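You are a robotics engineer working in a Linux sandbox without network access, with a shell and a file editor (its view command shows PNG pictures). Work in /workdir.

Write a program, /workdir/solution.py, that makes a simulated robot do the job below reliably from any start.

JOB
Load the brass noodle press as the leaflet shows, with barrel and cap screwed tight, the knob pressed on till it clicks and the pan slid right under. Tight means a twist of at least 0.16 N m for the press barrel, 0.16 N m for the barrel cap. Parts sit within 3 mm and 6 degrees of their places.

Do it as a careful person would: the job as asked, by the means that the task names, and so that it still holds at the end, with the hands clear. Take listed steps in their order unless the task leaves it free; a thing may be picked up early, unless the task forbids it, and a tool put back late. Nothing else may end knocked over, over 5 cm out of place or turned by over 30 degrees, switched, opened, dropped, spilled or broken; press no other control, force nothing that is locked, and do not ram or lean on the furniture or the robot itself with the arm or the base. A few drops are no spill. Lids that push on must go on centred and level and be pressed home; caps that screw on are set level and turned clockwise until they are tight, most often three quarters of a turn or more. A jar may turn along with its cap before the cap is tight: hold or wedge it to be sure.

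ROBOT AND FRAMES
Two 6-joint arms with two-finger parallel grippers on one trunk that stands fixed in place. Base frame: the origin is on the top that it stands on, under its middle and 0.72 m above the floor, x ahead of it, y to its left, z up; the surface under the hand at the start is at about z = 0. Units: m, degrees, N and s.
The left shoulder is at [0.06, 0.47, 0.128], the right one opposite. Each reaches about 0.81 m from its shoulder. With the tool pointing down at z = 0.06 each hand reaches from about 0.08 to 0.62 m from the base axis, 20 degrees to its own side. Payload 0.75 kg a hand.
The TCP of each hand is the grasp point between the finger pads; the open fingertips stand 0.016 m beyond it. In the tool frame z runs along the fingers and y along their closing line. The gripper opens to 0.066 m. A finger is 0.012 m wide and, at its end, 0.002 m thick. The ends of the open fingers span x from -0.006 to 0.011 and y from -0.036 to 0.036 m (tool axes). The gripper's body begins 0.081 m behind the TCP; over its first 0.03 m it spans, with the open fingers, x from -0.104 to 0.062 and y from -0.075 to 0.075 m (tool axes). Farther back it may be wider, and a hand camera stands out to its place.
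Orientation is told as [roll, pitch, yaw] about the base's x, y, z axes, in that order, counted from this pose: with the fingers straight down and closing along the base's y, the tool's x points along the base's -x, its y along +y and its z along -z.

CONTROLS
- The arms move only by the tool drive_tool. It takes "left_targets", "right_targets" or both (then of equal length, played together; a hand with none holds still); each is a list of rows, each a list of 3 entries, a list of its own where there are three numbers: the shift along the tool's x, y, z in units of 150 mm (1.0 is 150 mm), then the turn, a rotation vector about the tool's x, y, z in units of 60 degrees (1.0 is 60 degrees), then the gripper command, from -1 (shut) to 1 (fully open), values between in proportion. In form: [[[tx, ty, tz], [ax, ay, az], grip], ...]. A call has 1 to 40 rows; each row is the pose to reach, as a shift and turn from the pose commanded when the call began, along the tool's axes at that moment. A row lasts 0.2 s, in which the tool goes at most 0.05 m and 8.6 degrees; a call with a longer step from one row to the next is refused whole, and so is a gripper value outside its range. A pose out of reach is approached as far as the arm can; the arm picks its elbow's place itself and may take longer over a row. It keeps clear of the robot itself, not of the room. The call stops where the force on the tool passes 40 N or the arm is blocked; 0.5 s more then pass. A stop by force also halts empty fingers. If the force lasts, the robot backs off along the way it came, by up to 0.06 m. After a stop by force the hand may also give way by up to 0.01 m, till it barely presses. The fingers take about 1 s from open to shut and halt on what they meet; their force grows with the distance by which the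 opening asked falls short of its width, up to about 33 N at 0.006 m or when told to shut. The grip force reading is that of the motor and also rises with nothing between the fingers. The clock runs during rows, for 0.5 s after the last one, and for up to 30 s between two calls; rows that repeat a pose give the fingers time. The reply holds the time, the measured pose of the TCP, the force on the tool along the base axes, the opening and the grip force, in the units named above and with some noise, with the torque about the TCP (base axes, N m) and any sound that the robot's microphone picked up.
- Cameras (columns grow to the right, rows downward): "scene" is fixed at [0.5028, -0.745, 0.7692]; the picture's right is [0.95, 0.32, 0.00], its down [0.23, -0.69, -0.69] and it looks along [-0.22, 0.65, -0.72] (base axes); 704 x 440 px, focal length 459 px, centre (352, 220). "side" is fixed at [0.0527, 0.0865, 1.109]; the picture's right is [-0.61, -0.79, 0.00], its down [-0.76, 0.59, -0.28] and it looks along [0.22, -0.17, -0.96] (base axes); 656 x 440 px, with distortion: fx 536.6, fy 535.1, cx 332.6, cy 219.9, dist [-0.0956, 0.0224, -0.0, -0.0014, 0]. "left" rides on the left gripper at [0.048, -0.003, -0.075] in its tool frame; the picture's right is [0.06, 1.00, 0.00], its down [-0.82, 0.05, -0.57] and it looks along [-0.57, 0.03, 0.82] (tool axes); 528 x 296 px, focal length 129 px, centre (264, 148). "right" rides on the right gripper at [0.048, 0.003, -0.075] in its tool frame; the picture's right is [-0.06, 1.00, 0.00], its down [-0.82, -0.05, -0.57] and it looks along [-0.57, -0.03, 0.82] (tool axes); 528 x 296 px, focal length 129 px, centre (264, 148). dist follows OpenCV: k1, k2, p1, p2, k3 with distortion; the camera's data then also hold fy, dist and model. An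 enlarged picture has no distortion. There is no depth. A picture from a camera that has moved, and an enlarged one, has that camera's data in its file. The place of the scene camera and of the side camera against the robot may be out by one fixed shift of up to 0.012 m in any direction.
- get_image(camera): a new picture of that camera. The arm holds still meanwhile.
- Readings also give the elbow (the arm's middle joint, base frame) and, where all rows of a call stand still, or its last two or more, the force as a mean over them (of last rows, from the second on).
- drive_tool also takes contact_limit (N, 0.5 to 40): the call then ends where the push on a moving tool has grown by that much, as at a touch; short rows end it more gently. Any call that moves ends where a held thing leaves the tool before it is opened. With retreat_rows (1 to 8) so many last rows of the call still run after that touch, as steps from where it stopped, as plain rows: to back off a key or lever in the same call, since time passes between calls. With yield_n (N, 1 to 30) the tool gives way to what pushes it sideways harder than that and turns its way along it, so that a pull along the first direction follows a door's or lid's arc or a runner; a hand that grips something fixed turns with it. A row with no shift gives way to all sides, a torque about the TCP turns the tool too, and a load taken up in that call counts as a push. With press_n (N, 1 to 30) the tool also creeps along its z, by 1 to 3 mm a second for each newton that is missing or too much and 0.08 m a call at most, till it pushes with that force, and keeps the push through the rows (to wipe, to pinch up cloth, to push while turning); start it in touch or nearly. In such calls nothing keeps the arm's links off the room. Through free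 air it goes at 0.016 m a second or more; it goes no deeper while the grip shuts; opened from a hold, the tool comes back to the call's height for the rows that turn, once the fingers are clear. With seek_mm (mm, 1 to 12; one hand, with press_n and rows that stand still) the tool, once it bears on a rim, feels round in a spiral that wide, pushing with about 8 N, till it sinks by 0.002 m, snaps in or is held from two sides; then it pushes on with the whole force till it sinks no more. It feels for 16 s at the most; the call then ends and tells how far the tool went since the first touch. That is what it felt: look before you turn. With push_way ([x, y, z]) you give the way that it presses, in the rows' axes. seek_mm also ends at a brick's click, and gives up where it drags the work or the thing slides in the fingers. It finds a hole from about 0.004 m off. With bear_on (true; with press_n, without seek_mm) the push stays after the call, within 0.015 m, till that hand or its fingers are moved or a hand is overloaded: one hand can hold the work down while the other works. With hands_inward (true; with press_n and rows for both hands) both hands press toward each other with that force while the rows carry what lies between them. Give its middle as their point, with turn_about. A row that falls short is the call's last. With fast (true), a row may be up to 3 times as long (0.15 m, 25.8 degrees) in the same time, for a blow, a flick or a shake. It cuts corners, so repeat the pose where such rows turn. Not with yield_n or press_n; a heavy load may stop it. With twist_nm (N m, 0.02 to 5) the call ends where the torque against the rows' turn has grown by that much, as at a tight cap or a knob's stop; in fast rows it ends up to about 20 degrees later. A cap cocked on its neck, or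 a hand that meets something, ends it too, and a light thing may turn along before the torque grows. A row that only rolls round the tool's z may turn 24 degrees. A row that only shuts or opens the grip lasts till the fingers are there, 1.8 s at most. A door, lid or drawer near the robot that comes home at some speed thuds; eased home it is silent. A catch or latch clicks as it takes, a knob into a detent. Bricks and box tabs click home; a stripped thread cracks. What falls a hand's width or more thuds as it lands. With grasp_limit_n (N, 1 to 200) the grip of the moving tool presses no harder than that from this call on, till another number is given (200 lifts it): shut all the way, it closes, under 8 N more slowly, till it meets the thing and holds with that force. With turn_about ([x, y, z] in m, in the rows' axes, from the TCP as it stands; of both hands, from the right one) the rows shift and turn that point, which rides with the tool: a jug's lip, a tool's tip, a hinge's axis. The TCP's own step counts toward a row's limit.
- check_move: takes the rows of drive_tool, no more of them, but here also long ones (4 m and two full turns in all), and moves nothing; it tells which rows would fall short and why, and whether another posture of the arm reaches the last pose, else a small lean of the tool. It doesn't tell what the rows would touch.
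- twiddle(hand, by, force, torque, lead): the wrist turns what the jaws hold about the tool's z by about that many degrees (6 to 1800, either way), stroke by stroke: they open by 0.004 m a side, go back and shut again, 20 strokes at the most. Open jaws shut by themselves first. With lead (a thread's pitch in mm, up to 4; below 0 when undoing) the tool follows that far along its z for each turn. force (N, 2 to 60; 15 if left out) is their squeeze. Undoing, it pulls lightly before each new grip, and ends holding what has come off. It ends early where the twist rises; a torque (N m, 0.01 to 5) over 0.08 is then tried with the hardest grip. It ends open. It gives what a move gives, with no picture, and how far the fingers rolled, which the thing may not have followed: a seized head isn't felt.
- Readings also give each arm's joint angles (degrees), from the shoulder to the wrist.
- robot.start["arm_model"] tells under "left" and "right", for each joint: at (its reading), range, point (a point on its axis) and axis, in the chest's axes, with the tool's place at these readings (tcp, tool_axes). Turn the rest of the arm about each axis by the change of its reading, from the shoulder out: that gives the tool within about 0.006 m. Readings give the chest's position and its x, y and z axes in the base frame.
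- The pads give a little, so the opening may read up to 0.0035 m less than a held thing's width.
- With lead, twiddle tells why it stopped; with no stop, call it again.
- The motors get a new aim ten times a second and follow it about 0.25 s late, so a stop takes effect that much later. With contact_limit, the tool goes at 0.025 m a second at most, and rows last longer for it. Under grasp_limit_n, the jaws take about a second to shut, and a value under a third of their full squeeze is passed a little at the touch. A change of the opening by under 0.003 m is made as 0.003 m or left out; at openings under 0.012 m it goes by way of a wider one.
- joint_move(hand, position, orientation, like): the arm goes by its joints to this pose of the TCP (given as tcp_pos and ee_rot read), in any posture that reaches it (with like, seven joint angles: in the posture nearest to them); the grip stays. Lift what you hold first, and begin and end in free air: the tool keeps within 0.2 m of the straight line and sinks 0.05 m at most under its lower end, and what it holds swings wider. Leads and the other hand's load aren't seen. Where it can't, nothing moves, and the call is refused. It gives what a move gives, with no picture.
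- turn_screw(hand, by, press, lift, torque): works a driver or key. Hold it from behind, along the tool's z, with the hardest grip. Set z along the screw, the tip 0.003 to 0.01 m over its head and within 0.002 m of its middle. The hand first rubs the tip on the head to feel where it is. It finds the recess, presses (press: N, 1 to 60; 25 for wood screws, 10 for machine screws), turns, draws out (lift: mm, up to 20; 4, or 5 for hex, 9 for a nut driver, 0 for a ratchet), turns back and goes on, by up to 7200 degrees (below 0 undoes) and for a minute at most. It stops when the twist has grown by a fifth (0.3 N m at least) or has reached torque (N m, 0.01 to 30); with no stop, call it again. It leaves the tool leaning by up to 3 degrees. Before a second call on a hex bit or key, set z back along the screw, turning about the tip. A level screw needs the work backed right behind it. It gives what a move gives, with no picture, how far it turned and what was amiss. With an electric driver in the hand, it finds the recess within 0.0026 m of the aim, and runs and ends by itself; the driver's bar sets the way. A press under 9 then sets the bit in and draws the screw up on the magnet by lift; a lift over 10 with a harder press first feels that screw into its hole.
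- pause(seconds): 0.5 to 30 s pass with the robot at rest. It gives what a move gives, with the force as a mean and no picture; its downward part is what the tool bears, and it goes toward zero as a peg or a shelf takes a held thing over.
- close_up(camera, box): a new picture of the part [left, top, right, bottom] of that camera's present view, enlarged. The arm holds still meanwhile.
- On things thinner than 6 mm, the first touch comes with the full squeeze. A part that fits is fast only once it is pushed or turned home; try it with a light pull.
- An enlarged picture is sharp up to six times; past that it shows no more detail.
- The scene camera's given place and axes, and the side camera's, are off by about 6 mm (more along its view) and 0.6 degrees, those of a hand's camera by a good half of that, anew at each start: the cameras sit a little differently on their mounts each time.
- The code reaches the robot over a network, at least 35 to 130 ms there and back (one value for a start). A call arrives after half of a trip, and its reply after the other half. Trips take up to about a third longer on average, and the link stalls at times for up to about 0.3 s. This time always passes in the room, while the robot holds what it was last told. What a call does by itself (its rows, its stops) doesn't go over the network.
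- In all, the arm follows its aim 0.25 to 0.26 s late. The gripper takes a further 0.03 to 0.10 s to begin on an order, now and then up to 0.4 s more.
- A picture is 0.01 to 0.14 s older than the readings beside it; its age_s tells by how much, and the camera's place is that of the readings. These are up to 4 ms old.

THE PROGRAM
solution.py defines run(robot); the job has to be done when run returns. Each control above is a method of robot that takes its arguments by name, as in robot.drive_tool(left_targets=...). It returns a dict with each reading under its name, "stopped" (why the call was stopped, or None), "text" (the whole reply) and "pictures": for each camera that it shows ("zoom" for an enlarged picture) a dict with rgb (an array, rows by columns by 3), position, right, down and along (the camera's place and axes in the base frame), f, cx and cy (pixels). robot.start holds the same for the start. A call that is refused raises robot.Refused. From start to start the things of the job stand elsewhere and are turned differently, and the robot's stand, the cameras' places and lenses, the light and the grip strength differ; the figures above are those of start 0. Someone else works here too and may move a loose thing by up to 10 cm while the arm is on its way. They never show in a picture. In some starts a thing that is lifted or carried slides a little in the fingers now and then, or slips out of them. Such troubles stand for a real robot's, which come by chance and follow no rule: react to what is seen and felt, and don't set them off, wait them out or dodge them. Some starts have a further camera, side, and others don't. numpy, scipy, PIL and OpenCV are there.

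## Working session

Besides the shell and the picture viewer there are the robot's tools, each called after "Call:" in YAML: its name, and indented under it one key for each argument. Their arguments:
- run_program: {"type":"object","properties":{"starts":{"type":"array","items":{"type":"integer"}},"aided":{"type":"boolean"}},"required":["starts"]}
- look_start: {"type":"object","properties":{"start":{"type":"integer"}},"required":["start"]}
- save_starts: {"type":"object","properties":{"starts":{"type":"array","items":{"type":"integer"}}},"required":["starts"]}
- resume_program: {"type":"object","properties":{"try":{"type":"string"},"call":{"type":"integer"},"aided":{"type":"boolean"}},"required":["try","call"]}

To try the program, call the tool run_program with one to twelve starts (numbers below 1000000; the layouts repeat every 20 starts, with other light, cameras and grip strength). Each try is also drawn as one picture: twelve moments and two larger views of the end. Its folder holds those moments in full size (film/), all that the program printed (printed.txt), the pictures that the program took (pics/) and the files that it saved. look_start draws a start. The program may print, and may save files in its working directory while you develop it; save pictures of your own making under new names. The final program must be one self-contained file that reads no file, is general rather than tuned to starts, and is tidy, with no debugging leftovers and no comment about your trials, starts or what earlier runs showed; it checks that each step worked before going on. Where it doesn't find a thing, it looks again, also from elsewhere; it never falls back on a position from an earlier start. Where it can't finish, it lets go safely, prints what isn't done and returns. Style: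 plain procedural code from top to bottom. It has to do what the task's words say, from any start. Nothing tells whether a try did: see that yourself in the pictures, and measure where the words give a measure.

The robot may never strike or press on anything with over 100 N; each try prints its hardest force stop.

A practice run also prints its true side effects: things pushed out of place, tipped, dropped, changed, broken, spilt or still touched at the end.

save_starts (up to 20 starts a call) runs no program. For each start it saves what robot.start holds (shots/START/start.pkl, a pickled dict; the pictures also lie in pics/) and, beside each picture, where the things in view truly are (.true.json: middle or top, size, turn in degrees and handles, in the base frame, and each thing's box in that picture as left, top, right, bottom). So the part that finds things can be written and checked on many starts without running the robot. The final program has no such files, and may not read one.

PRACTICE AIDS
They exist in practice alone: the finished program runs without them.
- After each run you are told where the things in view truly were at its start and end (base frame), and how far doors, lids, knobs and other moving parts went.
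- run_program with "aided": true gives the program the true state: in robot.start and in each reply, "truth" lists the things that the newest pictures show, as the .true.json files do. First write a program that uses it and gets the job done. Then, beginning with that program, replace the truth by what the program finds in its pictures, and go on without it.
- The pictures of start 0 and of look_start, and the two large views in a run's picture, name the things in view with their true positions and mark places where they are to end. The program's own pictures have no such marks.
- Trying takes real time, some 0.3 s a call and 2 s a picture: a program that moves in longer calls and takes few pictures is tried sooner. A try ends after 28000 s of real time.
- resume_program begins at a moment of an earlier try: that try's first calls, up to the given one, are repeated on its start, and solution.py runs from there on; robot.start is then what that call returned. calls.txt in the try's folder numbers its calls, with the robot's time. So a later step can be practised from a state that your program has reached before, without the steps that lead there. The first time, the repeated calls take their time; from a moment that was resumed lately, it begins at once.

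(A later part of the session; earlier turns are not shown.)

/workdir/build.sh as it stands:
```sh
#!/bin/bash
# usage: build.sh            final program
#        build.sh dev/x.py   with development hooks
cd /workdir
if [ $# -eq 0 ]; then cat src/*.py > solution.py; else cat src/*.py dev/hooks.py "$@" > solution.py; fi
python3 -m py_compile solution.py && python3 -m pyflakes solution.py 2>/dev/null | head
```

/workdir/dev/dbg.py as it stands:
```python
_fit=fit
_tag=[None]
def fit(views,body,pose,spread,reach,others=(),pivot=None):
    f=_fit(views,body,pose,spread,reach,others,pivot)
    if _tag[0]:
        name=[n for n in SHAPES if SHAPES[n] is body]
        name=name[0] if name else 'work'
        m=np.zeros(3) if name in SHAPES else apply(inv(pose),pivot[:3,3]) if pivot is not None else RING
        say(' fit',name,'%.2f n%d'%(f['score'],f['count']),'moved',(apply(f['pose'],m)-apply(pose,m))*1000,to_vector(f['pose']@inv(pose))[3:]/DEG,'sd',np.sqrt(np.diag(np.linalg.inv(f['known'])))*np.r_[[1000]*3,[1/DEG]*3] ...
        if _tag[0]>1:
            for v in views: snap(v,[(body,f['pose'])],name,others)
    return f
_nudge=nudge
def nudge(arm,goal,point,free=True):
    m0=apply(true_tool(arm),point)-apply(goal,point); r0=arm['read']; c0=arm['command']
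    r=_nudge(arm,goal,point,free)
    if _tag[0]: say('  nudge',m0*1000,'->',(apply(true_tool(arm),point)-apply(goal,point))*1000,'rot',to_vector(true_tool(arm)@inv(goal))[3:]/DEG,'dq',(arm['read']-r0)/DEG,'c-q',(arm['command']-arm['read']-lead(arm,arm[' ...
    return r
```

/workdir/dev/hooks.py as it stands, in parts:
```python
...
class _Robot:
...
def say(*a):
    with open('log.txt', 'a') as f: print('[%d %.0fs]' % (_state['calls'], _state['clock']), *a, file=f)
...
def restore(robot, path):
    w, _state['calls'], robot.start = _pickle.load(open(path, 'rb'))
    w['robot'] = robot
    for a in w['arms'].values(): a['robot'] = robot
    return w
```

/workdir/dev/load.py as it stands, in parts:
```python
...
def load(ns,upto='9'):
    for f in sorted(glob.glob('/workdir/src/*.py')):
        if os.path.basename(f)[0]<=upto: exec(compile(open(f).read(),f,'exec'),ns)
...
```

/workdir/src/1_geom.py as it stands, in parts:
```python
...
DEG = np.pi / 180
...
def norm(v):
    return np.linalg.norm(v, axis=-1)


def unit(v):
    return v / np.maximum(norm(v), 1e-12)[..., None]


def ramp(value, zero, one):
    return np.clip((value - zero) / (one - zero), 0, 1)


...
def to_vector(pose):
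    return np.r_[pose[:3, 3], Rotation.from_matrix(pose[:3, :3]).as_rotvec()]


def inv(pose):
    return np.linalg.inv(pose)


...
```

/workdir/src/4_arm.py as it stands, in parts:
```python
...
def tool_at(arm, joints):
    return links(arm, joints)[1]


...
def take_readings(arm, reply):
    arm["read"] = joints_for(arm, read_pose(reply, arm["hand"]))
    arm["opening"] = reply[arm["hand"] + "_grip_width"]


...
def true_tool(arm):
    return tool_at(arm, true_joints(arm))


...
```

```bash
cd /workdir; python3 - <<'E'
import pickle,numpy as np
o=pickle.load(open('runs/015_start2/ramp.pkl','rb'))
np.set_printoptions(precision=2,suppress=True,linewidth=220)
sh=np.array([.06,-.47]); 
for j in (0,1,2,3):
    r=[x for x in o if x[0]==j]; p0=r[0][3]; u=(p0[:2]-sh)/np.linalg.norm(p0[:2]-sh); R=np.array([[u[0],u[1],0],[-u[1],u[0],0],[0,0,1]])
    print('J',j+1)
    for x in r[::1 if j in(1,2) else 2]: print('%5.2f'%x[1],x[2],R@(x[3]-p0)*1000)
E
```

```text
J 1
 0.00 [-0.01  0.21 -0.32  0.    0.11 -0.01] [0. 0. 0.]
-0.08 [-0.01  0.19 -0.31  0.    0.12  0.  ] [-0.05  0.09  0.1 ]
-0.16 [-0.01  0.12 -0.17  0.    0.16 -0.01] [-0.58 -0.    0.12]
-0.24 [-0.19  0.16 -0.28  0.    0.23 -0.18] [-0.52 -1.68  0.22]
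-0.32 [-0.19  0.18 -0.35  0.01  0.28 -0.18] [-0.52 -1.68  0.42]
-0.40 [-0.29  0.08 -0.2   0.01  0.14 -0.28] [-0.46 -2.57  0.61]
-0.48 [-0.39  0.17 -0.39  0.    0.33 -0.07] [-0.58 -3.55  0.72]
-0.56 [-0.39  0.04 -0.19  0.    0.16 -0.08] [-0.58 -3.55  0.91]
-0.56 [-0.51  0.08 -0.29  0.    0.21 -0.1 ] [-0.51 -4.66  1.01]
-0.48 [-0.52  0.05 -0.22  0.    0.18 -0.11] [-0.59 -4.71  1.01]
-0.40 [-0.51  0.02 -0.25  0.    0.24 -0.1 ] [-0.73 -4.67  1.41]
-0.32 [-0.51  0.06 -0.35  0.    0.29 -0.09] [-0.64 -4.62  1.51]
-0.24 [-0.5   0.03 -0.3   0.    0.26  0.02] [-0.69 -4.54  1.51]
-0.16 [-0.48  0.01 -0.25  0.11  0.25 -0.15] [-0.77 -4.01  1.49]
-0.08 [-0.35  0.12 -0.5   0.11  0.38 -0.12] [-0.53 -2.83  1.69]
 0.00 [-0.24  0.06 -0.37  0.11  0.32 -0.11] [-0.69 -1.78  1.69]
 0.08 [-0.24  0.11 -0.51  0.11  0.41 -0.1 ] [-0.6  -1.73  1.89]
 0.16 [-0.13  0.1  -0.49  0.11  0.4  -0.09] [-0.62 -0.71  1.89]
 0.24 [ 0.    0.   -0.35  0.1   0.25  0.03] [-0.51  0.5   2.08]
 0.32 [ 0.07  0.17 -0.72  0.11  0.45 -0.09] [-0.2   1.15  2.37]
 0.40 [ 0.18  0.09 -0.53  0.11  0.35 -0.08] [-0.35  2.2   2.18]
 0.48 [ 0.19  0.11 -0.59  0.11  0.38 -0.07] [-0.31  2.34  2.27]
 0.56 [ 0.3   0.12 -0.65  0.11  0.43 -0.06] [-0.33  3.36  2.47]
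J 2
 0.00 [-0.03 -0.06 -0.52  0.01  0.37 -0.01] [0. 0. 0.]
-0.08 [-0.02 -0.01 -0.62  0.01  0.43 -0.  ] [0.09 0.05 0.1 ]
-0.16 [-0.02 -0.01 -0.62  0.01  0.43 -0.  ] [0.09 0.05 0.1 ]
-0.24 [-0.03  0.02 -0.7   0.01  0.48 -0.01] [ 0.13 -0.03  0.2 ]
-0.32 [-0.03  0.07 -0.8   0.01  0.53  0.  ] [0.22 0.02 0.29]
-0.40 [-0.04 -0.1   0.07  0.   -0.17 -0.05] [ 0.4  -0.12 -2.6 ]
-0.48 [-0.04 -0.16 -0.28  0.01  0.04 -0.03] [ 0.5  -0.06 -0.22]
-0.56 [-0.03 -0.11 -0.42  0.01  0.13 -0.02] [ 0.59 -0.01 -0.03]
-0.64 [-0.04 -0.13 -0.39  0.01  0.12 -0.03] [ 0.5  -0.06  0.08]
-0.72 [-0.04 -0.07 -0.56  0.01  0.42 -0.01] [-0.09 -0.05  0.3 ]
-0.80 [-0.03 -0.21 -0.31  0.01  0.32 -0.02] [-0.44 -0.03  0.41]
-0.88 [-0.05 -0.09 -0.65  0.01  0.24 -0.03] [ 0.78 -0.12  0.96]
-0.96 [-0.05 -0.27 -0.33  0.01  0.1  -0.04] [ 0.34 -0.16  1.07]
-1.04 [-0.04 -0.24 -0.5   0.01  0.35 -0.02] [-0.07 -0.05  1.68]
-1.12 [-0.03 -0.18 -0.68  0.01  0.46 -0.01] [0.01 0.   1.98]
-1.20 [ 0.   -0.17 -0.83 -0.09  0.4   0.01] [ 0.6  -0.    2.67]
-1.28 [-0.   -0.21 -0.73 -0.09  0.34  0.  ] [ 0.52 -0.05  2.57]
-1.36 [-0.   -0.25 -1.   -0.09  0.64  0.01] [ 0.08 -0.08  4.27]
-1.44 [ 0.01 -0.34 -0.96 -0.09  0.69  0.03] [-0.23  0.08  4.88]
-1.52 [ 0.   -0.39 -1.41 -0.08  0.9   0.04] [0.05 0.02 7.74]
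-0.80 [-0.02 -0.38 -0.73 -0.08  0.21 -0.02] [ 0.86 -0.21  4.14]
-0.72 [-0.02 -0.37 -0.76 -0.08  0.23 -0.02] [ 0.86 -0.21  4.24]
-0.64 [-0.02 -0.37 -0.76 -0.08  0.23 -0.02] [ 0.86 -0.21  4.24]
-0.56 [-0.   -0.21 -0.43 -0.09  0.14 -0.01] [ 0.51 -0.06  0.98]
-0.48 [-0.01 -0.3  -0.26 -0.09 -0.04 -0.02] [ 0.65 -0.1   0.97]
-0.40 [ 0.   -0.29 -0.22 -0.09 -0.09 -0.02] [ 0.74 -0.05  0.67]
-0.32 [-0.01 -0.27 -0.26 -0.09  0.03 -0.02] [ 0.43 -0.11  0.69]
-0.24 [ 0.   -0.37  0.1  -0.1  -0.23 -0.02] [ 0.38 -0.04 -0.21]
-0.16 [-0.05 -0.4   0.52  0.   -0.53  0.03] [ 0.33 -0.18 -2.11]
-0.08 [-0.05 -0.4   0.52  0.   -0.53  0.03] [ 0.33 -0.18 -2.11]
-0.00 [-0.05 -0.4   0.52  0.   -0.53  0.03] [ 0.33 -0.18 -2.11]
 0.08 [-0.04 -0.42  0.56 -0.   -0.55  0.03] [ 0.28 -0.1  -2.11]
 0.16 [-0.05 -0.31  0.63 -0.   -0.62  0.02] [ 0.46 -0.22 -3.5 ]
 0.24 [-0.06 -0.46  0.04  0.11  0.11 -0.03] [-0.75  0.11  0.89]
 0.32 [-0.05 -0.42 -0.02  0.11  0.14 -0.02] [-0.66  0.17  0.89]
 0.40 [-0.02 -0.42 -0.02 -0.09  0.13 -0.03] [-0.63 -0.28  0.82]
 0.48 [-0.02 -0.39 -0.02 -0.09  0.01 -0.03] [-0.19 -0.25  0.61]
 0.56 [-0.02 -0.26 -0.22 -0.09  0.18 -0.03] [-0.2  -0.24  0.41]
 0.64 [-0.02 -0.26  0.11 -0.1  -0.15  0.06] [ 0.16 -0.27 -1.29]
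 0.72 [-0.02 -0.28  0.18 -0.1  -0.21  0.05] [ 0.16 -0.27 -1.49]
 0.80 [-0.01 -0.25  0.25 -0.1  -0.3   0.06] [ 0.33 -0.18 -2.09]
 0.88 [ 0.02 -0.25  0.78 -0.11 -0.64  0.07] [ 0.16  0.07 -4.86]
 0.96 [ 0.    0.1   0.48 -0.11 -0.09  0.08] [-0.79 -0.12 -6.6 ]
 1.04 [ 0.    0.23  0.43 -0.11 -0.16 -0.02] [-0.35 -0.08 -7.5 ]
 1.12 [-0.    0.28  0.32 -0.11 -0.11 -0.02] [-0.22 -0.12 -7.51]
 1.20 [ 0.02  0.42  0.1  -0.11 -0.12  0.1 ] [ 0.48  0.07 -7.63]
 1.28 [ 0.02  0.45  0.06 -0.11 -0.22  0.09] [ 0.93  0.1  -7.74]
 1.36 [ 0.03  0.41  0.17 -0.11 -0.29  0.1 ] [ 0.88  0.18 -7.94]
 1.44 [ 0.    0.44  0.21 -0.11 -0.46  0.06] [ 1.38 -0.1  -8.46]
 1.52 [ 0.01  0.51  0.52 -0.12 -0.43  0.07] [  0.51  -0.03 -10.6 ]
 1.60 [ 0.06  0.58  0.54 -0.12 -0.42  0.12] [  0.48   0.42 -11.4 ]
J 3
 0.00 [0. 0. 0. 0. 0. 0.] [0. 0. 0.]
-0.08 [-0.01  0.2   0.78 -0.01 -0.67 -0.05] [ 0.37 -0.12 -5.87]
-0.16 [ 0.02 -0.01  0.73 -0.01 -0.62 -0.02] [ 0.24  0.13 -3.69]
-0.24 [ 0.02  0.02  0.6  -0.01 -0.52 -0.01] [ 0.25  0.14 -3.29]
-0.32 [-0.02  0.03  0.24 -0.   -0.27 -0.03] [ 0.31 -0.16 -1.5 ]
-0.40 [-0.01 -0.15  0.36 -0.   -0.3  -0.03] [ 0.05 -0.09 -0.41]
-0.48 [-0.   -0.1   0.2  -0.   -0.2  -0.01] [ 0.14 -0.04 -0.11]
-0.56 [ 0.01 -0.01 -0.9  -0.09  0.42 -0.08] [ 0.84 -0.2   4.75]
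-0.64 [ 0.02 -0.13 -0.69 -0.09  0.22 -0.09] [ 0.94 -0.15  4.74]
-0.72 [ 0.02 -0.13 -0.69 -0.09  0.22 -0.09] [ 0.94 -0.15  4.74]
-0.80 [ 0.03 -0.08 -0.75 -0.09  0.03  0.02] [ 1.78 -0.01  4.61]
-0.88 [ 0.03 -0.07 -0.79 -0.09  0.06  0.02] [ 1.78 -0.    4.71]
-0.96 [ 0.03 -0.22 -0.51 -0.09 -0.17  0.01] [ 1.78 -0.01  4.71]
-1.04 [ 0.04 -0.13 -0.8  -0.09  0.03 -0.08] [1.87 0.05 5.3 ]
-1.12 [ 0.02 -0.12 -0.4  -0.09 -0.58 -0.02] [ 2.99 -0.11  3.17]
-1.20 [ 0.02 -0.17 -0.33 -0.09 -0.6  -0.02] [ 2.85 -0.08  3.28]
-1.28 [ 0.06 -0.28 -0.86 -0.08 -0.05 -0.06] [2.23 0.25 7.07]
-1.36 [ 0.05 -0.23 -1.04 -0.08  0.07 -0.06] [2.28 0.16 7.47]
-1.44 [ 0.01 -0.12 -0.61 -0.09 -0.57 -0.03] [ 3.49 -0.16  4.25]
-1.52 [ 0.01 -0.11 -0.65 -0.09 -0.54 -0.03] [ 3.49 -0.16  4.35]
-0.80 [ 0.04 -0.2   0.21 -0.1  -0.91 -0.02] [2.52 0.07 0.8 ]
-0.72 [ 0.04 -0.19  0.17 -0.1  -0.88 -0.02] [2.52 0.07 0.9 ]
-0.64 [ 0.01 -0.1   0.11  0.   -0.71 -0.03] [2.15 0.09 0.31]
-0.56 [-0.02 -0.16  0.27  0.   -0.61 -0.05] [ 1.36 -0.14  0.04]
-0.48 [-0.02 -0.15  0.24  0.   -0.59 -0.05] [ 1.36 -0.14  0.14]
-0.40 [-0.02 -0.14  0.21  0.   -0.56 -0.04] [ 1.36 -0.14  0.24]
-0.32 [ 0.01 -0.11  0.82 -0.01 -0.81 -0.03] [ 0.61  0.11 -3.21]
-0.24 [ 0.01 -0.19  1.06 -0.01 -0.77 -0.03] [-0.19  0.1  -3.68]
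-0.16 [ 0.01 -0.23  0.91 -0.01 -0.58 -0.02] [-0.5   0.04 -2.48]
-0.08 [ 0.01 -0.21  0.82 -0.01 -0.5  -0.02] [-0.5   0.04 -2.18]
-0.00 [ 0.   -0.14  0.65 -0.   -0.41 -0.02] [-0.36  0.01 -1.98]
 0.08 [ 0.01 -0.2   0.72 -0.   -0.52 -0.01] [-0.18  0.1  -1.79]
 0.16 [ 0.   -0.38  0.32  0.   -0.03 -0.1 ] [-0.92  0.02  2.01]
 0.24 [-0.   -0.3   0.11  0.    0.1  -0.1 ] [-0.78 -0.01  2.3 ]
 0.32 [ 0.   -0.27  0.28  0.   -0.21 -0.01] [-0.12  0.03  1.09]
 0.40 [ 0.01 -0.28  0.73 -0.   -0.45 -0.02] [-0.49  0.04 -1.09]
 0.48 [ 0.01 -0.28  0.73 -0.   -0.45 -0.02] [-0.49  0.04 -1.09]
 0.56 [ 0.01 -0.2   0.75 -0.01 -0.45 -0.02] [-0.5   0.04 -1.98]
 0.64 [-0.02 -0.18  0.79 -0.11  0.09 -0.03] [-2.48 -0.54 -2.28]
 0.72 [ 0.03 -0.22  0.93 -0.11 -0.21  0.01] [-1.83 -0.05 -2.6 ]
 0.80 [ 0.03 -0.27  1.02 -0.11 -0.26 -0.  ] [-1.92 -0.11 -2.7 ]
 0.88 [ 0.02 -0.2   1.34 -0.11 -0.54 -0.03] [-1.74 -0.23 -4.99]
 0.96 [ 0.02 -0.2   1.34 -0.11 -0.54 -0.03] [-1.74 -0.23 -4.99]
 1.04 [ 0.05 -0.11  1.86 -0.12 -0.65  0.  ] [-2.77  0.09 -8.43]
 1.12 [ 0.01 -0.2   2.25 -0.02 -0.94 -0.04] [-2.86  0.03 -9.54]
 1.20 [ 0.01 -0.32  1.8  -0.02 -0.18 -0.01] [-4.31 -0.01 -6.11]
 1.28 [-0.01 -0.33  1.44 -0.01 -0.1  -0.12] [-3.62 -0.18 -4.15]
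 1.36 [-0.01 -0.29  1.34 -0.01 -0.14 -0.12] [-3.18 -0.15 -4.06]
 1.44 [ 0.01 -0.24  1.63 -0.02 -0.29 -0.01] [-3.42  0.05 -6.04]
 1.52 [ 0.01 -0.27  1.78 -0.02 -0.41 -0.01] [-3.42  0.05 -6.54]
 1.60 [-0.   -0.3   2.1  -0.02 -0.6  -0.04] [-3.69 -0.11 -7.83]
J 4
 0.00 [0. 0. 0. 0. 0. 0.] [0. 0. 0.]
-0.10 [ 0.    0.01 -0.03  0.    0.02  0.  ] [0.  0.  0.1]
-0.20 [ 0.    0.01 -0.06  0.    0.05  0.  ] [0.  0.  0.2]
-0.30 [ 0.03 -0.03  0.34 -0.41 -0.42  0.05] [ 0.52 -1.09 -1.54]
-0.40 [ 0.04 -0.03  0.46 -0.41 -0.44  0.06] [ 0.24 -1.02 -2.13]
-0.50 [ 0.04 -0.02  0.44 -0.41 -0.42  0.06] [ 0.24 -1.02 -2.03]
-0.60 [ 0.03 -0.05  0.47 -0.41 -0.42  0.06] [ 0.16 -1.07 -1.93]
-0.70 [ 0.03 -0.03  0.37 -0.41 -0.34 -0.04] [ 0.16 -1.07 -1.63]
-0.80 [ 0.03  0.02  0.29 -0.71 -0.32  0.02] [ 0.32 -2.13 -1.68]
-0.70 [ 0.03  0.03  0.26 -0.71 -0.29  0.02] [ 0.32 -2.13 -1.58]
-0.60 [ 0.03 -0.1   0.47 -0.71 -0.48  0.01] [ 0.32 -2.13 -1.48]
-0.50 [ 0.05 -0.15 -0.18 -0.7   0.23  0.06] [-0.34 -1.94  2.42]
-0.40 [ 0.05 -0.29  0.06 -0.7   0.01  0.05] [-0.33 -1.95  2.41]
-0.30 [ 0.06 -0.28  0.04 -0.7   0.03  0.06] [-0.3  -1.81  2.41]
-0.20 [ 0.06 -0.27  0.01 -0.7   0.05  0.06] [-0.3  -1.81  2.51]
-0.10 [ 0.05 -0.23 -0.05 -0.2  -0.12  0.02] [ 0.49 -0.19  2.39]
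 0.00 [ 0.06 -0.22  0.18 -0.2  -0.27  0.01] [ 0.34 -0.16  1.11]
 0.10 [ 0.06 -0.25  0.25 -0.2  -0.31  0.02] [ 0.3  -0.08  1.01]
 0.20 [ 0.08 -0.25  0.29 -0.2  -0.35  0.13] [0.33 0.05 0.81]
 0.30 [ 0.08 -0.3   0.4  -0.2  -0.4  -0.07] [0.2  0.09 0.71]
 0.40 [ 0.09 -0.31  0.43 -0.2  -0.42 -0.06] [0.15 0.17 0.71]
 0.50 [ 0.08 -0.27  0.33  0.3  -0.35 -0.09] [0.22 1.83 0.82]
 0.60 [ 0.09 -0.28  0.33  0.3  -0.34 -0.08] [0.17 1.92 0.92]
 0.70 [ 0.1  -0.31  0.4   0.3  -0.38 -0.07] [0.12 2.   0.82]
```

```bash
cd /workdir; cat > dev/exp4.py <<'E'
def run(robot):
    robot=_Robot(robot); world=restore(robot,'/workdir/runs/014_start2/ck_die.pkl')
    arm=world['arms']['right']
    def series(tag,row,n,rows=1):
        say(tag); p0=true_tool(arm); q0=arm['read']; u=unit(p0[:2,3]-arm['shoulder'][:2]); R=np.array([[u[0],u[1],0],[-u[1],u[0],0],[0,0,1]])
        for k in range(n):
            r=robot.drive_tool(right_targets=[[[v*(i+1)/rows/150 for v in row[:3]],[v*(i+1)/rows/60 for v in row[3:]],2*.05/.066-1] for i in range(rows)]); take_readings(arm,r)
            say(R@(true_tool(arm)[:3,3]-p0[:3,3])*1000,(arm['read']-q0)/DEG,r['right_joint angles'] if 'right_joint angles' in r else '', r['right_ft_force'])
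        return r
    r=series('zero',[0]*6,6); say(r['text']); say(list(r))
    series('roll',[0,0,0,0,0,.2],10)
    series('up',[0,0,-.5,0,0,0],24)
    series('down',[0,0,.5,0,0,0],36)
    say(robot.check_move(right_targets=[[[0,0,-.01],[0,0,0],1]])['text'])
E
./build.sh dev/dbg.py dev/exp4.py
```

```text
(no output)
```

Call:
resume_program:
  try: "014_start2"
  call: 107

```text
start 2: the program ran to its end; ended at 181 s after 77 calls; force stops 0; side effects: none; picture: runs/016_start2/film.png
truly, at the start (base frame, m): die cup middle [0.16, 0.015, 0.009], turned -82.0 degrees; pandan dough middle [0.336, 0.281, 0.023], turned 105.0 degrees; piston middle [0.132, -0.195, 0.044], turned 1.0 degrees; catch pan middle [0.414, -0.344, 0.02], turned 8.0 degrees; press barrel middle [0.321, 0.177, 0.026], turned 78.0 degrees; barrel cap middle [0.217, -0.149, 0.009], turned -159.0 degrees; push knob middle [0.334, -0.193, 0.016], turned 24.0 degrees; leaflet middle [0.565, 0.0, 0.133], turned -91.0 degrees; flat dough saucer middle [0.24, 0.3, 0.003], turned -90.0 degrees
truly, at the end (base frame, m): die cup middle [0.331, 0.0, 0.099], turned -103.0 degrees; pandan dough middle [0.336, 0.281, 0.023], turned 105.0 degrees; piston middle [0.132, -0.195, 0.044], turned 1.0 degrees; catch pan middle [0.414, -0.344, 0.02], turned 8.0 degrees; press barrel middle [0.321, 0.177, 0.026], turned 78.0 degrees; barrel cap middle [0.217, -0.149, 0.009], turned -159.0 degrees; push knob middle [0.334, -0.193, 0.016], turned 24.0 degrees; leaflet middle [0.565, 0.0, 0.133], turned -91.0 degrees; flat dough saucer middle [0.24, 0.3, 0.003], turned -90.0 degrees
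```

```bash
cd /workdir; cat runs/016_start2/log.txt | cut -c1-200
```

```text
[107 123s] zero
[108 123s] [ 0.5  -0.26  0.29] [-0.03  0.24 -0.5   0.    0.26 -0.02] [58.9, 42.2, 0.0, 37.0, 2.9, 99.4, -0.4] [-6.7, -12.2, -4.9]
[109 124s] [ 0.5  -0.26  0.29] [-0.03  0.24 -0.5   0.    0.26 -0.02] [58.9, 42.2, 0.0, 37.0, 2.9, 99.4, -0.4] [-6.7, -12.1, -3.4]
[110 125s] [ 0.59 -0.21  0.29] [-0.02  0.27 -0.56  0.    0.29 -0.01] [58.9, 42.2, 0.0, 37.0, 2.9, 99.4, -0.4] [-6.2, -10.6, -2.8]
[111 126s] [ 0.59 -0.21  0.39] [-0.02  0.28 -0.6   0.    0.31 -0.01] [58.9, 42.3, 0.0, 37.0, 2.9, 99.4, -0.4] [-4.9, -10.0, -3.6]
[112 126s] [ 0.72 -0.24  0.38] [-0.03  0.34 -0.7   0.    0.36 -0.01] [58.9, 42.3, 0.0, 36.9, 2.9, 99.4, -0.4] [-6.2, -10.2, -3.7]
[113 127s] [ 0.72 -0.24  0.38] [-0.03  0.34 -0.7   0.    0.36 -0.01] [58.9, 42.3, 0.0, 36.9, 2.9, 99.5, -0.4] [-6.1, -9.9, -2.6]
[113 127s] clock: 127.2
left_tcp_pos: [0.2315, 0.4813, 0.301]
left_ee_rot: [-0.3, 0.8, -2.2]
left_ft_force: [0.4, -0.1, 0.0]
left_mean force: [0.12, -0.43, -0.05]
left_moment: [0.0, -0.03, 0.03]
left_grip_width: 0.066
left_gripper_force: 0.1
left_joint angles: [-4.0, -32.7, 0.0, 105.6, 0.2, 107.9, -6.2]
left_elbow: [-0.052, 0.462, 0.4129]
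right_tcp_pos: [0.3335, 0.002, 0.1669]
right_ee_rot: [2.9, -1.4, 59.7]
right_ft_force: [-6.1, -9.9, -2.6]
right_mean force: [-5.89, -9.34, -3.41]
right_moment: [0.11, -0.11, -0.03]
right_grip_width: 0.0499
right_gripper_force: 0.0
right_joint angles: [58.9, 42.3, 0.0, 36.9, 2.9, 99.5, -0.4]
right_elbow: [0.187, -0.2599, 0.3099]
right joints allow a turn about the tool's z of: [170.0, -170.0]
chest position: [0.0001, 0.0001, 0.128]
chest axes: [[1.0, 0.0, 0.0], [0.0, 1.0, 0.0], [0.0, 0.0, 1.0]]
[113 127s] ['stopped', 'text', 'clock', 'left_tcp_pos', 'left_ee_rot', 'left_ft_force', 'left_mean force', 'left_moment', 'left_grip_width', 'left_gripper_force', 'left_joint angles', 'left_elbow', 'r
[113 127s] roll
[114 128s] [ 0.08  0.05 -0.  ] [ 0.01  0.04 -0.07  0.    0.03  0.01] [58.9, 42.3, 0.0, 36.9, 2.9, 99.5, -0.4] [-3.9, -5.9, -1.7]
[115 129s] [ 0.08  0.05 -0.  ] [ 0.01  0.04 -0.07  0.    0.03  0.01] [58.9, 42.3, 0.0, 36.9, 2.9, 99.5, -0.4] [-4.3, -5.6, -1.4]
[116 130s] [ 0.76 -0.72 -3.15] [ 0.04  0.05  0.53 -0.32 -0.6   0.36] [58.9, 42.4, 0.0, 37.3, 2.7, 98.9, -0.1] [5.1, 8.2, 3.1]
[117 130s] [ 0.76 -0.72 -3.25] [ 0.04  0.04  0.56 -0.32 -0.62  0.36] [58.9, 42.4, 0.0, 37.3, 2.7, 98.9, -0.1] [5.8, 7.4, 3.7]
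[118 131s] [-0.8  -0.25 -3.33] [ 0.02 -0.06  0.76 -0.12 -0.34  0.68] [58.9, 42.3, 0.0, 37.5, 2.8, 99.2, 0.2] [-6.2, -10.2, -3.8]
[119 132s] [-0.8  -0.25 -3.23] [ 0.02 -0.05  0.73 -0.12 -0.31  0.68] [58.9, 42.3, 0.0, 37.4, 2.8, 99.3, 0.2] [-5.3, -9.5, -4.2]
[120 133s] [-0.67 -0.28 -3.03] [ 0.02 -0.    0.59 -0.13 -0.24  0.98] [58.9, 42.4, 0.0, 37.3, 2.8, 99.3, 0.5] [-2.3, -3.7, -0.8]
[121 133s] [-0.44 -0.27 -3.04] [ 0.02 -0.07  0.73 -0.13 -0.42  1.28] [58.9, 42.4, 0.0, 37.3, 2.8, 99.2, 0.9] [3.1, 4.8, 2.0]
[122 134s] [-0.44 -0.27 -3.14] [ 0.02 -0.08  0.76 -0.13 -0.45  1.28] [58.9, 42.4, 0.0, 37.3, 2.8, 99.2, 0.9] [2.6, 4.3, 1.8]
[123 135s] [-0.3  -0.3  -3.15] [ 0.02 -0.05  0.7  -0.14 -0.43  1.58] [58.9, 42.4, 0.0, 37.3, 2.8, 99.2, 1.2] [2.4, 4.7, 2.5]
[123 135s] up
[124 136s] [0. 0. 0.] [0. 0. 0. 0. 0. 0.] [58.9, 42.4, 0.0, 37.4, 2.8, 99.2, 1.2] [1.9, 3.8, 2.3]
[125 136s] [-0.08 -0.05  0.  ] [-0.01 -0.04  0.06 -0.   -0.03 -0.01] [58.9, 42.3, 0.0, 37.4, 2.8, 99.2, 1.2] [-2.6, -2.7, -2.5]
[126 137s] [-0.08 -0.05  0.  ] [-0.01 -0.04  0.06 -0.   -0.03 -0.01] [58.9, 42.3, 0.0, 37.4, 2.8, 99.2, 1.2] [-2.7, -4.0, -2.1]
[127 138s] [-0.3  -0.06  1.  ] [-0.01 -0.05 -0.1   0.    0.15  0.  ] [58.9, 42.3, 0.0, 37.3, 2.8, 99.4, 1.2] [-5.4, -9.2, -4.8]
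[128 139s] [ 0.06 -0.08  2.58] [-0.01 -0.07 -0.37 -0.    0.24  0.  ] [58.9, 42.3, 0.0, 36.9, 2.8, 99.5, 1.2] [-4.2, -6.5, -3.6]
[129 140s] [ 0.06 -0.08  2.68] [-0.01 -0.06 -0.41 -0.    0.27  0.  ] [58.9, 42.3, 0.0, 36.9, 2.8, 99.5, 1.2] [-3.8, -6.1, -3.6]
[130 140s] [-0.15 -0.08  4.68] [-0.01  0.01 -0.92  0.    0.71  0.03] [58.9, 42.3, 0.0, 36.6, 2.8, 99.8, 1.2] [-6.0, -9.6, -4.7]
[131 141s] [-0.15 -0.08  4.78] [-0.01  0.01 -0.95  0.    0.74  0.03] [58.9, 42.3, 0.0, 36.6, 2.8, 99.8, 1.2] [-6.1, -9.6, -4.0]
[132 142s] [-0.15 -0.08  4.78] [-0.01  0.01 -0.95  0.    0.74  0.03] [58.9, 42.3, 0.0, 36.5, 2.8, 99.9, 1.2] [-3.5, -6.6, -3.5]
[133 143s] [-0.46 -0.15  4.89] [-0.02  0.04 -1.02  0.01  0.88  0.03] [58.9, 42.3, 0.0, 36.5, 2.8, 100.0, 1.2] [-5.5, -8.7, -4.5]
[134 143s] [-0.   -0.1   7.95] [-0.01  0.05 -1.64  0.    1.19  0.05] [58.8, 42.3, 0.0, 35.9, 2.8, 100.2, 1.2] [-7.4, -11.2, -5.3]
[135 144s] [ 0.   -0.11  8.04] [-0.01 -0.09 -1.4   0.    0.99  0.04] [58.8, 42.3, 0.0, 35.9, 2.8, 100.2, 1.2] [-7.9, -11.4, -4.0]
[136 145s] [-0.27 -0.03  9.15] [-0.01  0.04 -1.86  0.01  1.42  0.06] [58.8, 42.3, 0.0, 35.7, 2.8, 100.5, 1.2] [-7.4, -12.5, -4.1]
[137 146s] [-0.19  0.03  9.15] [ 0.    0.08 -1.93  0.01  1.45  0.07] [58.8, 42.3, 0.0, 35.6, 2.9, 100.5, 1.2] [-4.0, -6.6, -1.8]
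[138 146s] [-0.79 -0.11 10.16] [-0.01 -0.1  -1.8   0.01  1.5   0.06] [58.8, 42.3, 0.0, 35.5, 2.9, 100.7, 1.2] [-7.2, -12.8, -5.3]
[139 147s] [-0.71 -0.06 10.26] [-0.01 -0.05 -1.9   0.01  1.55  0.07] [58.8, 42.3, 0.0, 35.4, 2.9, 100.7, 1.2] [-6.7, -11.5, -4.1]
[140 148s] [-0.66 -0.14 10.26] [-0.02 -0.03 -1.94  0.01  1.57  0.06] [58.8, 42.3, 0.0, 35.4, 2.9, 100.8, 1.2] [-6.9, -10.3, -3.4]
[141 149s] [-0.88 -0.15 11.16] [-0.02 -0.04 -2.1   0.01  1.74  0.07] [58.8, 42.3, 0.0, 35.2, 2.9, 101.0, 1.2] [-7.1, -11.9, -4.6]
[142 149s] [-0.49 -0.01 12.64] [-0.01  0.29 -3.    0.02  2.31  0.11] [58.8, 42.6, 0.0, 34.4, 2.9, 101.4, 1.2] [-6.7, -12.3, -4.5]
[143 150s] [-0.4   0.03 12.73] [-0.    0.18 -2.81  0.01  2.13  0.1 ] [58.8, 42.6, 0.0, 34.4, 2.9, 101.4, 1.3] [-5.9, -9.2, -2.9]
[144 151s] [-0.67  0.11 14.23] [ 0.01  0.21 -3.17  0.01  2.45  0.13] [58.8, 42.6, 0.0, 34.0, 2.9, 101.7, 1.3] [-6.3, -12.2, -5.1]
[145 152s] [-0.53  0.08 14.33] [ 0.    0.28 -3.32  0.02  2.54  0.13] [58.8, 42.7, 0.0, 34.0, 2.9, 101.7, 1.3] [-7.8, -11.4, -5.2]
[146 152s] [-0.62  0.03 14.83] [-0.    0.3  -3.45  0.02  2.65  0.13] [58.8, 42.7, 0.0, 33.9, 2.9, 101.9, 1.3] [-6.7, -11.0, -5.1]
[147 153s] [-0.75  0.07 15.33] [ 0.    0.29 -3.53  0.02  2.74  0.14] [58.8, 42.7, 0.0, 33.7, 2.9, 102.0, 1.3] [-8.5, -13.2, -5.1]
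[147 153s] down
[148 154s] [-0.16 -0.32  0.2 ] [-0.03 -0.05  0.05  0.   -0.   -0.03] [58.8, 42.7, 0.0, 33.7, 2.9, 102.0, 1.3] [-7.1, -10.6, -5.1]
[149 155s] [ 0.29 -0.29  0.19] [-0.03 -0.   -0.03 -0.   -0.07 -0.03] [58.8, 42.8, 0.0, 33.6, 2.9, 102.0, 1.3] [1.3, 2.1, 4.0]
[150 156s] [ 0.37 -0.24 -0.01] [-0.02  0.01 -0.02 -0.   -0.09 -0.03] [58.8, 42.8, 0.0, 33.6, 2.9, 102.0, 1.3] [1.1, 2.9, 2.6]
[151 156s] [ 1.04 -0.19 -0.13] [-0.02  0.15 -0.26 -0.   -0.09 -0.02] [58.8, 42.8, 0.0, 33.6, 2.9, 101.8, 1.3] [1.8, 3.2, 3.6]
[152 157s] [ 1.04 -0.19 -0.33] [-0.02  0.13 -0.18 -0.   -0.15 -0.03] [58.8, 42.8, 0.0, 33.6, 2.9, 101.8, 1.3] [2.3, 2.6, 2.5]
[153 158s] [ 1.17 -0.23 -1.03] [-0.02  0.12 -0.01 -0.01 -0.3  -0.04] [58.8, 42.8, 0.0, 33.7, 2.9, 101.7, 1.3] [-4.0, -6.5, -0.7]
[154 159s] [ 1.17 -0.23 -1.13] [-0.02  0.1   0.03 -0.01 -0.33 -0.04] [58.8, 42.8, 0.0, 33.7, 2.9, 101.7, 1.3] [-0.3, -1.5, 1.5]
[155 159s] [ 1.21 -0.31 -1.33] [-0.03  0.27 -0.24 -0.   -0.13 -0.04] [58.8, 42.8, 0.0, 33.7, 2.9, 101.7, 1.3] [-0.9, -1.4, 1.9]
[156 160s] [ 1.73 -0.23 -3.15] [-0.06  0.32  0.03  0.1  -0.44 -0.06] [58.8, 42.9, 0.0, 33.9, 2.9, 101.4, 1.3] [2.2, 4.6, 2.8]
[157 161s] [ 1.34 -0.23 -8.49] [-0.06  0.4   0.93  0.1  -0.93  0.01] [58.8, 43.0, 0.0, 34.8, 2.9, 101.0, 1.3] [4.7, 8.7, 3.4]
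[158 162s] [ 1.21 -0.2  -8.69] [-0.06  0.31  1.12  0.1  -1.04  0.01] [58.8, 42.9, 0.0, 35.0, 2.9, 100.9, 1.3] [0.1, -0.1, -0.6]
[159 163s] [ 1.3  -0.15 -8.59] [-0.05  0.36  1.01  0.1  -0.98  0.02] [58.8, 43.0, 0.0, 34.9, 2.9, 100.9, 1.3] [1.0, 3.3, 1.0]
[160 163s] [ 1.87 -0.15 -9.  ] [-0.05  0.43  0.97  0.09 -1.1   0.01] [58.8, 43.0, 0.0, 34.9, 2.9, 100.8, 1.3] [3.6, 6.9, 3.9]
[161 164s] [ 1.75 -0.34 -9.  ] [-0.07  0.38  1.07  0.09 -1.15 -0.01] [58.8, 43.0, 0.0, 35.0, 2.9, 100.7, 1.3] [3.6, 7.4, 3.1]
[162 165s] [  1.9   -0.03 -11.29] [-0.04  0.39  1.49  0.09 -1.48  0.01] [58.8, 43.0, 0.0, 35.4, 2.9, 100.4, 1.3] [4.7, 7.8, 3.5]
[163 166s] [  1.85   0.06 -11.39] [-0.03  0.35  1.57  0.09 -1.53  0.02] [58.8, 43.0, 0.0, 35.4, 2.9, 100.4, 1.3] [4.6, 8.6, 4.2]
[164 166s] [  1.89  -0.03 -12.48] [-0.04  0.43  1.64  0.09 -1.58  0.  ] [58.8, 43.0, 0.0, 35.6, 2.9, 100.3, 1.3] [5.7, 8.5, 3.0]
[165 167s] [  1.85  -0.17 -14.37] [-0.05  0.41  2.06  0.09 -1.87 -0.03] [58.8, 43.0, 0.0, 35.9, 2.9, 100.0, 1.3] [5.9, 9.3, 3.1]
[166 168s] [  1.72  -0.14 -14.46] [-0.05  0.34  2.2   0.09 -1.94 -0.03] [58.8, 43.0, 0.0, 36.0, 2.9, 100.0, 1.3] [5.6, 9.1, 2.5]
[167 169s] [  1.72  -0.14 -14.46] [-0.05  0.34  2.2   0.09 -1.94 -0.03] [58.8, 43.0, 0.0, 36.0, 2.9, 100.0, 1.3] [-0.2, 1.4, 0.9]
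[168 170s] [  1.79  -0.1  -17.64] [-0.04  0.42  2.67  0.09 -2.3  -0.04] [58.8, 43.0, 0.0, 36.5, 2.9, 99.6, 1.3] [6.3, 10.8, 3.6]
[169 170s] [  1.79  -0.11 -18.04] [-0.04  0.39  2.81  0.09 -2.4  -0.05] [58.8, 43.0, 0.0, 36.6, 2.9, 99.6, 1.3] [5.8, 10.2, 3.1]
[170 171s] [  1.55  -0.13 -20.32] [-0.05  0.41  3.21  0.09 -2.63  0.04] [58.8, 43.0, 0.0, 37.1, 2.9, 99.2, 1.3] [-1.5, -2.3, -2.4]
[171 172s] [  1.64  -0.08 -20.13] [-0.04  0.31  3.35  0.09 -2.77  0.04] [58.8, 43.0, 0.0, 37.1, 2.9, 99.2, 1.3] [-3.0, -4.9, -2.9]
[172 173s] [  1.73  -0.03 -19.93] [-0.03  0.37  3.22  0.09 -2.69  0.05] [58.8, 43.0, 0.0, 37.1, 2.9, 99.3, 1.3] [0.4, 2.0, 0.2]
[173 173s] [  2.04   0.04 -19.74] [-0.03  0.36  3.19  0.08 -2.76  0.05] [58.8, 43.0, 0.0, 37.0, 2.9, 99.1, 1.3] [7.0, 9.6, 3.3]
[174 174s] [  2.03   0.03 -21.83] [-0.03  0.36  3.6   0.08 -3.06  0.04] [58.8, 43.0, 0.0, 37.4, 2.9, 98.9, 1.3] [6.9, 11.5, 3.4]
[175 175s] [  1.71  -0.05 -24.21] [-0.04  0.36  4.06  0.09 -3.33  0.02] [58.8, 43.0, 0.0, 37.8, 2.9, 98.6, 1.3] [8.1, 13.2, 3.6]
[176 176s] [  1.63  -0.1  -24.3 ] [-0.04  0.32  4.16  0.08 -3.38  0.01] [58.8, 43.0, 0.0, 37.9, 2.9, 98.6, 1.3] [9.4, 12.1, 3.2]
[177 176s] [  1.75   0.08 -25.  ] [-0.02  0.32  4.29  0.08 -3.51  0.02] [58.8, 43.0, 0.0, 38.1, 2.9, 98.4, 1.3] [8.5, 13.5, 4.0]
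[178 177s] [  1.75  -0.14 -26.89] [-0.04  0.35  4.59  0.08 -3.75 -0.02] [58.8, 43.0, 0.0, 38.4, 2.9, 98.2, 1.3] [8.3, 14.3, 3.2]
[179 178s] [  1.75  -0.14 -26.79] [-0.04  0.36  4.56  0.08 -3.73 -0.01] [58.8, 43.0, 0.0, 38.5, 2.9, 98.2, 1.3] [2.7, 4.8, 0.3]
[180 179s] [  1.75  -0.14 -26.59] [-0.04  0.37  4.5   0.08 -3.68 -0.01] [58.8, 42.9, 0.0, 38.5, 2.9, 98.2, 1.3] [2.8, 5.1, -0.9]
[181 180s] [  1.98  -0.13 -26.51] [-0.04  0.33  4.57  0.08 -3.8  -0.02] [58.8, 42.9, 0.0, 38.5, 2.9, 98.1, 1.3] [5.0, 9.5, 1.7]
[182 180s] [  1.69  -0.07 -29.88] [-0.04  0.3   5.27  0.08 -4.27 -0.03] [58.8, 43.0, 0.0, 39.1, 2.9, 97.7, 1.3] [8.3, 14.7, 3.2]
[183 181s] [  1.64   0.01 -29.88] [-0.03  0.28  5.31  0.08 -4.29 -0.03] [58.8, 42.9, 0.0, 39.1, 2.9, 97.7, 1.3] [7.9, 13.5, 3.0]
[184 181s] every row is in reach
```

```bash
cd /workdir; cat > dev/exp4.py <<'E'
def torques(arm,r):
    q=arm['read']; T=tool_at(arm,q); w=np.r_[r[arm['hand']+'_ft_force'],r[arm['hand']+'_moment']]
    J=[]
    for k in range(6):
        U=tool_at(arm,q+1e-5*np.eye(6)[k]); J.append(np.r_[U[:3,3]-T[:3,3],to_vector(U@inv(T))[3:]]/1e-5)
    return np.array(J)@w
def run(robot):
    robot=_Robot(robot); world=restore(robot,'/workdir/runs/014_start2/ck_die.pkl')
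    arm=world['arms']['right']
    def series(tag,row,n,wig):
        say(tag); p0=true_tool(arm); q0=arm['read']; u=unit(p0[:2,3]-arm['shoulder'][:2]); R=np.array([[u[0],u[1],0],[-u[1],u[0],0],[0,0,1]])
        for k in range(n):
            rows=[[[v/150 for v in row[:3]],[row[3]/60,row[4]/60,(row[5]+w*(-1)**k)/60],2*.05/.066-1] for w in wig]
            r=robot.drive_tool(right_targets=rows); take_readings(arm,r)
            say(R@(true_tool(arm)[:3,3]-p0[:3,3])*1000,r['right_joint angles'], torques(arm,r))
        return r
    series('wiggle',[0]*6,10,[3])
    series('wiggle2',[0]*6,6,[3,0])
    series('x',[.3,0,0,0,0,0],14,[3])
    series('y',[0,.3,0,0,0,0],10,[3])
    series('down',[0,0,.5,0,0,0],20,[3])
E
./build.sh dev/dbg.py dev/exp4.py
```

```text
(no output)
```

Call:
resume_program:
  try: "014_start2"
  call: 107

```text
start 2: the program ran to its end; ended at 170 s after 60 calls; force stops 0; side effects: none; picture: runs/017_start2/film.png
truly, at the start (base frame, m): die cup middle [0.16, 0.015, 0.009], turned -82.0 degrees; pandan dough middle [0.336, 0.281, 0.023], turned 105.0 degrees; piston middle [0.132, -0.195, 0.044], turned 1.0 degrees; catch pan middle [0.414, -0.344, 0.02], turned 8.0 degrees; press barrel middle [0.321, 0.177, 0.026], turned 78.0 degrees; barrel cap middle [0.217, -0.149, 0.009], turned -159.0 degrees; push knob middle [0.334, -0.193, 0.016], turned 24.0 degrees; leaflet middle [0.565, 0.0, 0.133], turned -91.0 degrees; flat dough saucer middle [0.24, 0.3, 0.003], turned -90.0 degrees
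truly, at the end (base frame, m): die cup middle [0.331, 0.0, 0.099], turned -103.0 degrees; pandan dough middle [0.336, 0.281, 0.023], turned 105.0 degrees; piston middle [0.132, -0.195, 0.044], turned 1.0 degrees; catch pan middle [0.414, -0.344, 0.02], turned 8.0 degrees; press barrel middle [0.321, 0.177, 0.026], turned 78.0 degrees; barrel cap middle [0.217, -0.149, 0.009], turned -159.0 degrees; push knob middle [0.334, -0.193, 0.016], turned 24.0 degrees; leaflet middle [0.565, 0.0, 0.133], turned -91.0 degrees; flat dough saucer middle [0.24, 0.3, 0.003], turned -90.0 degrees
```

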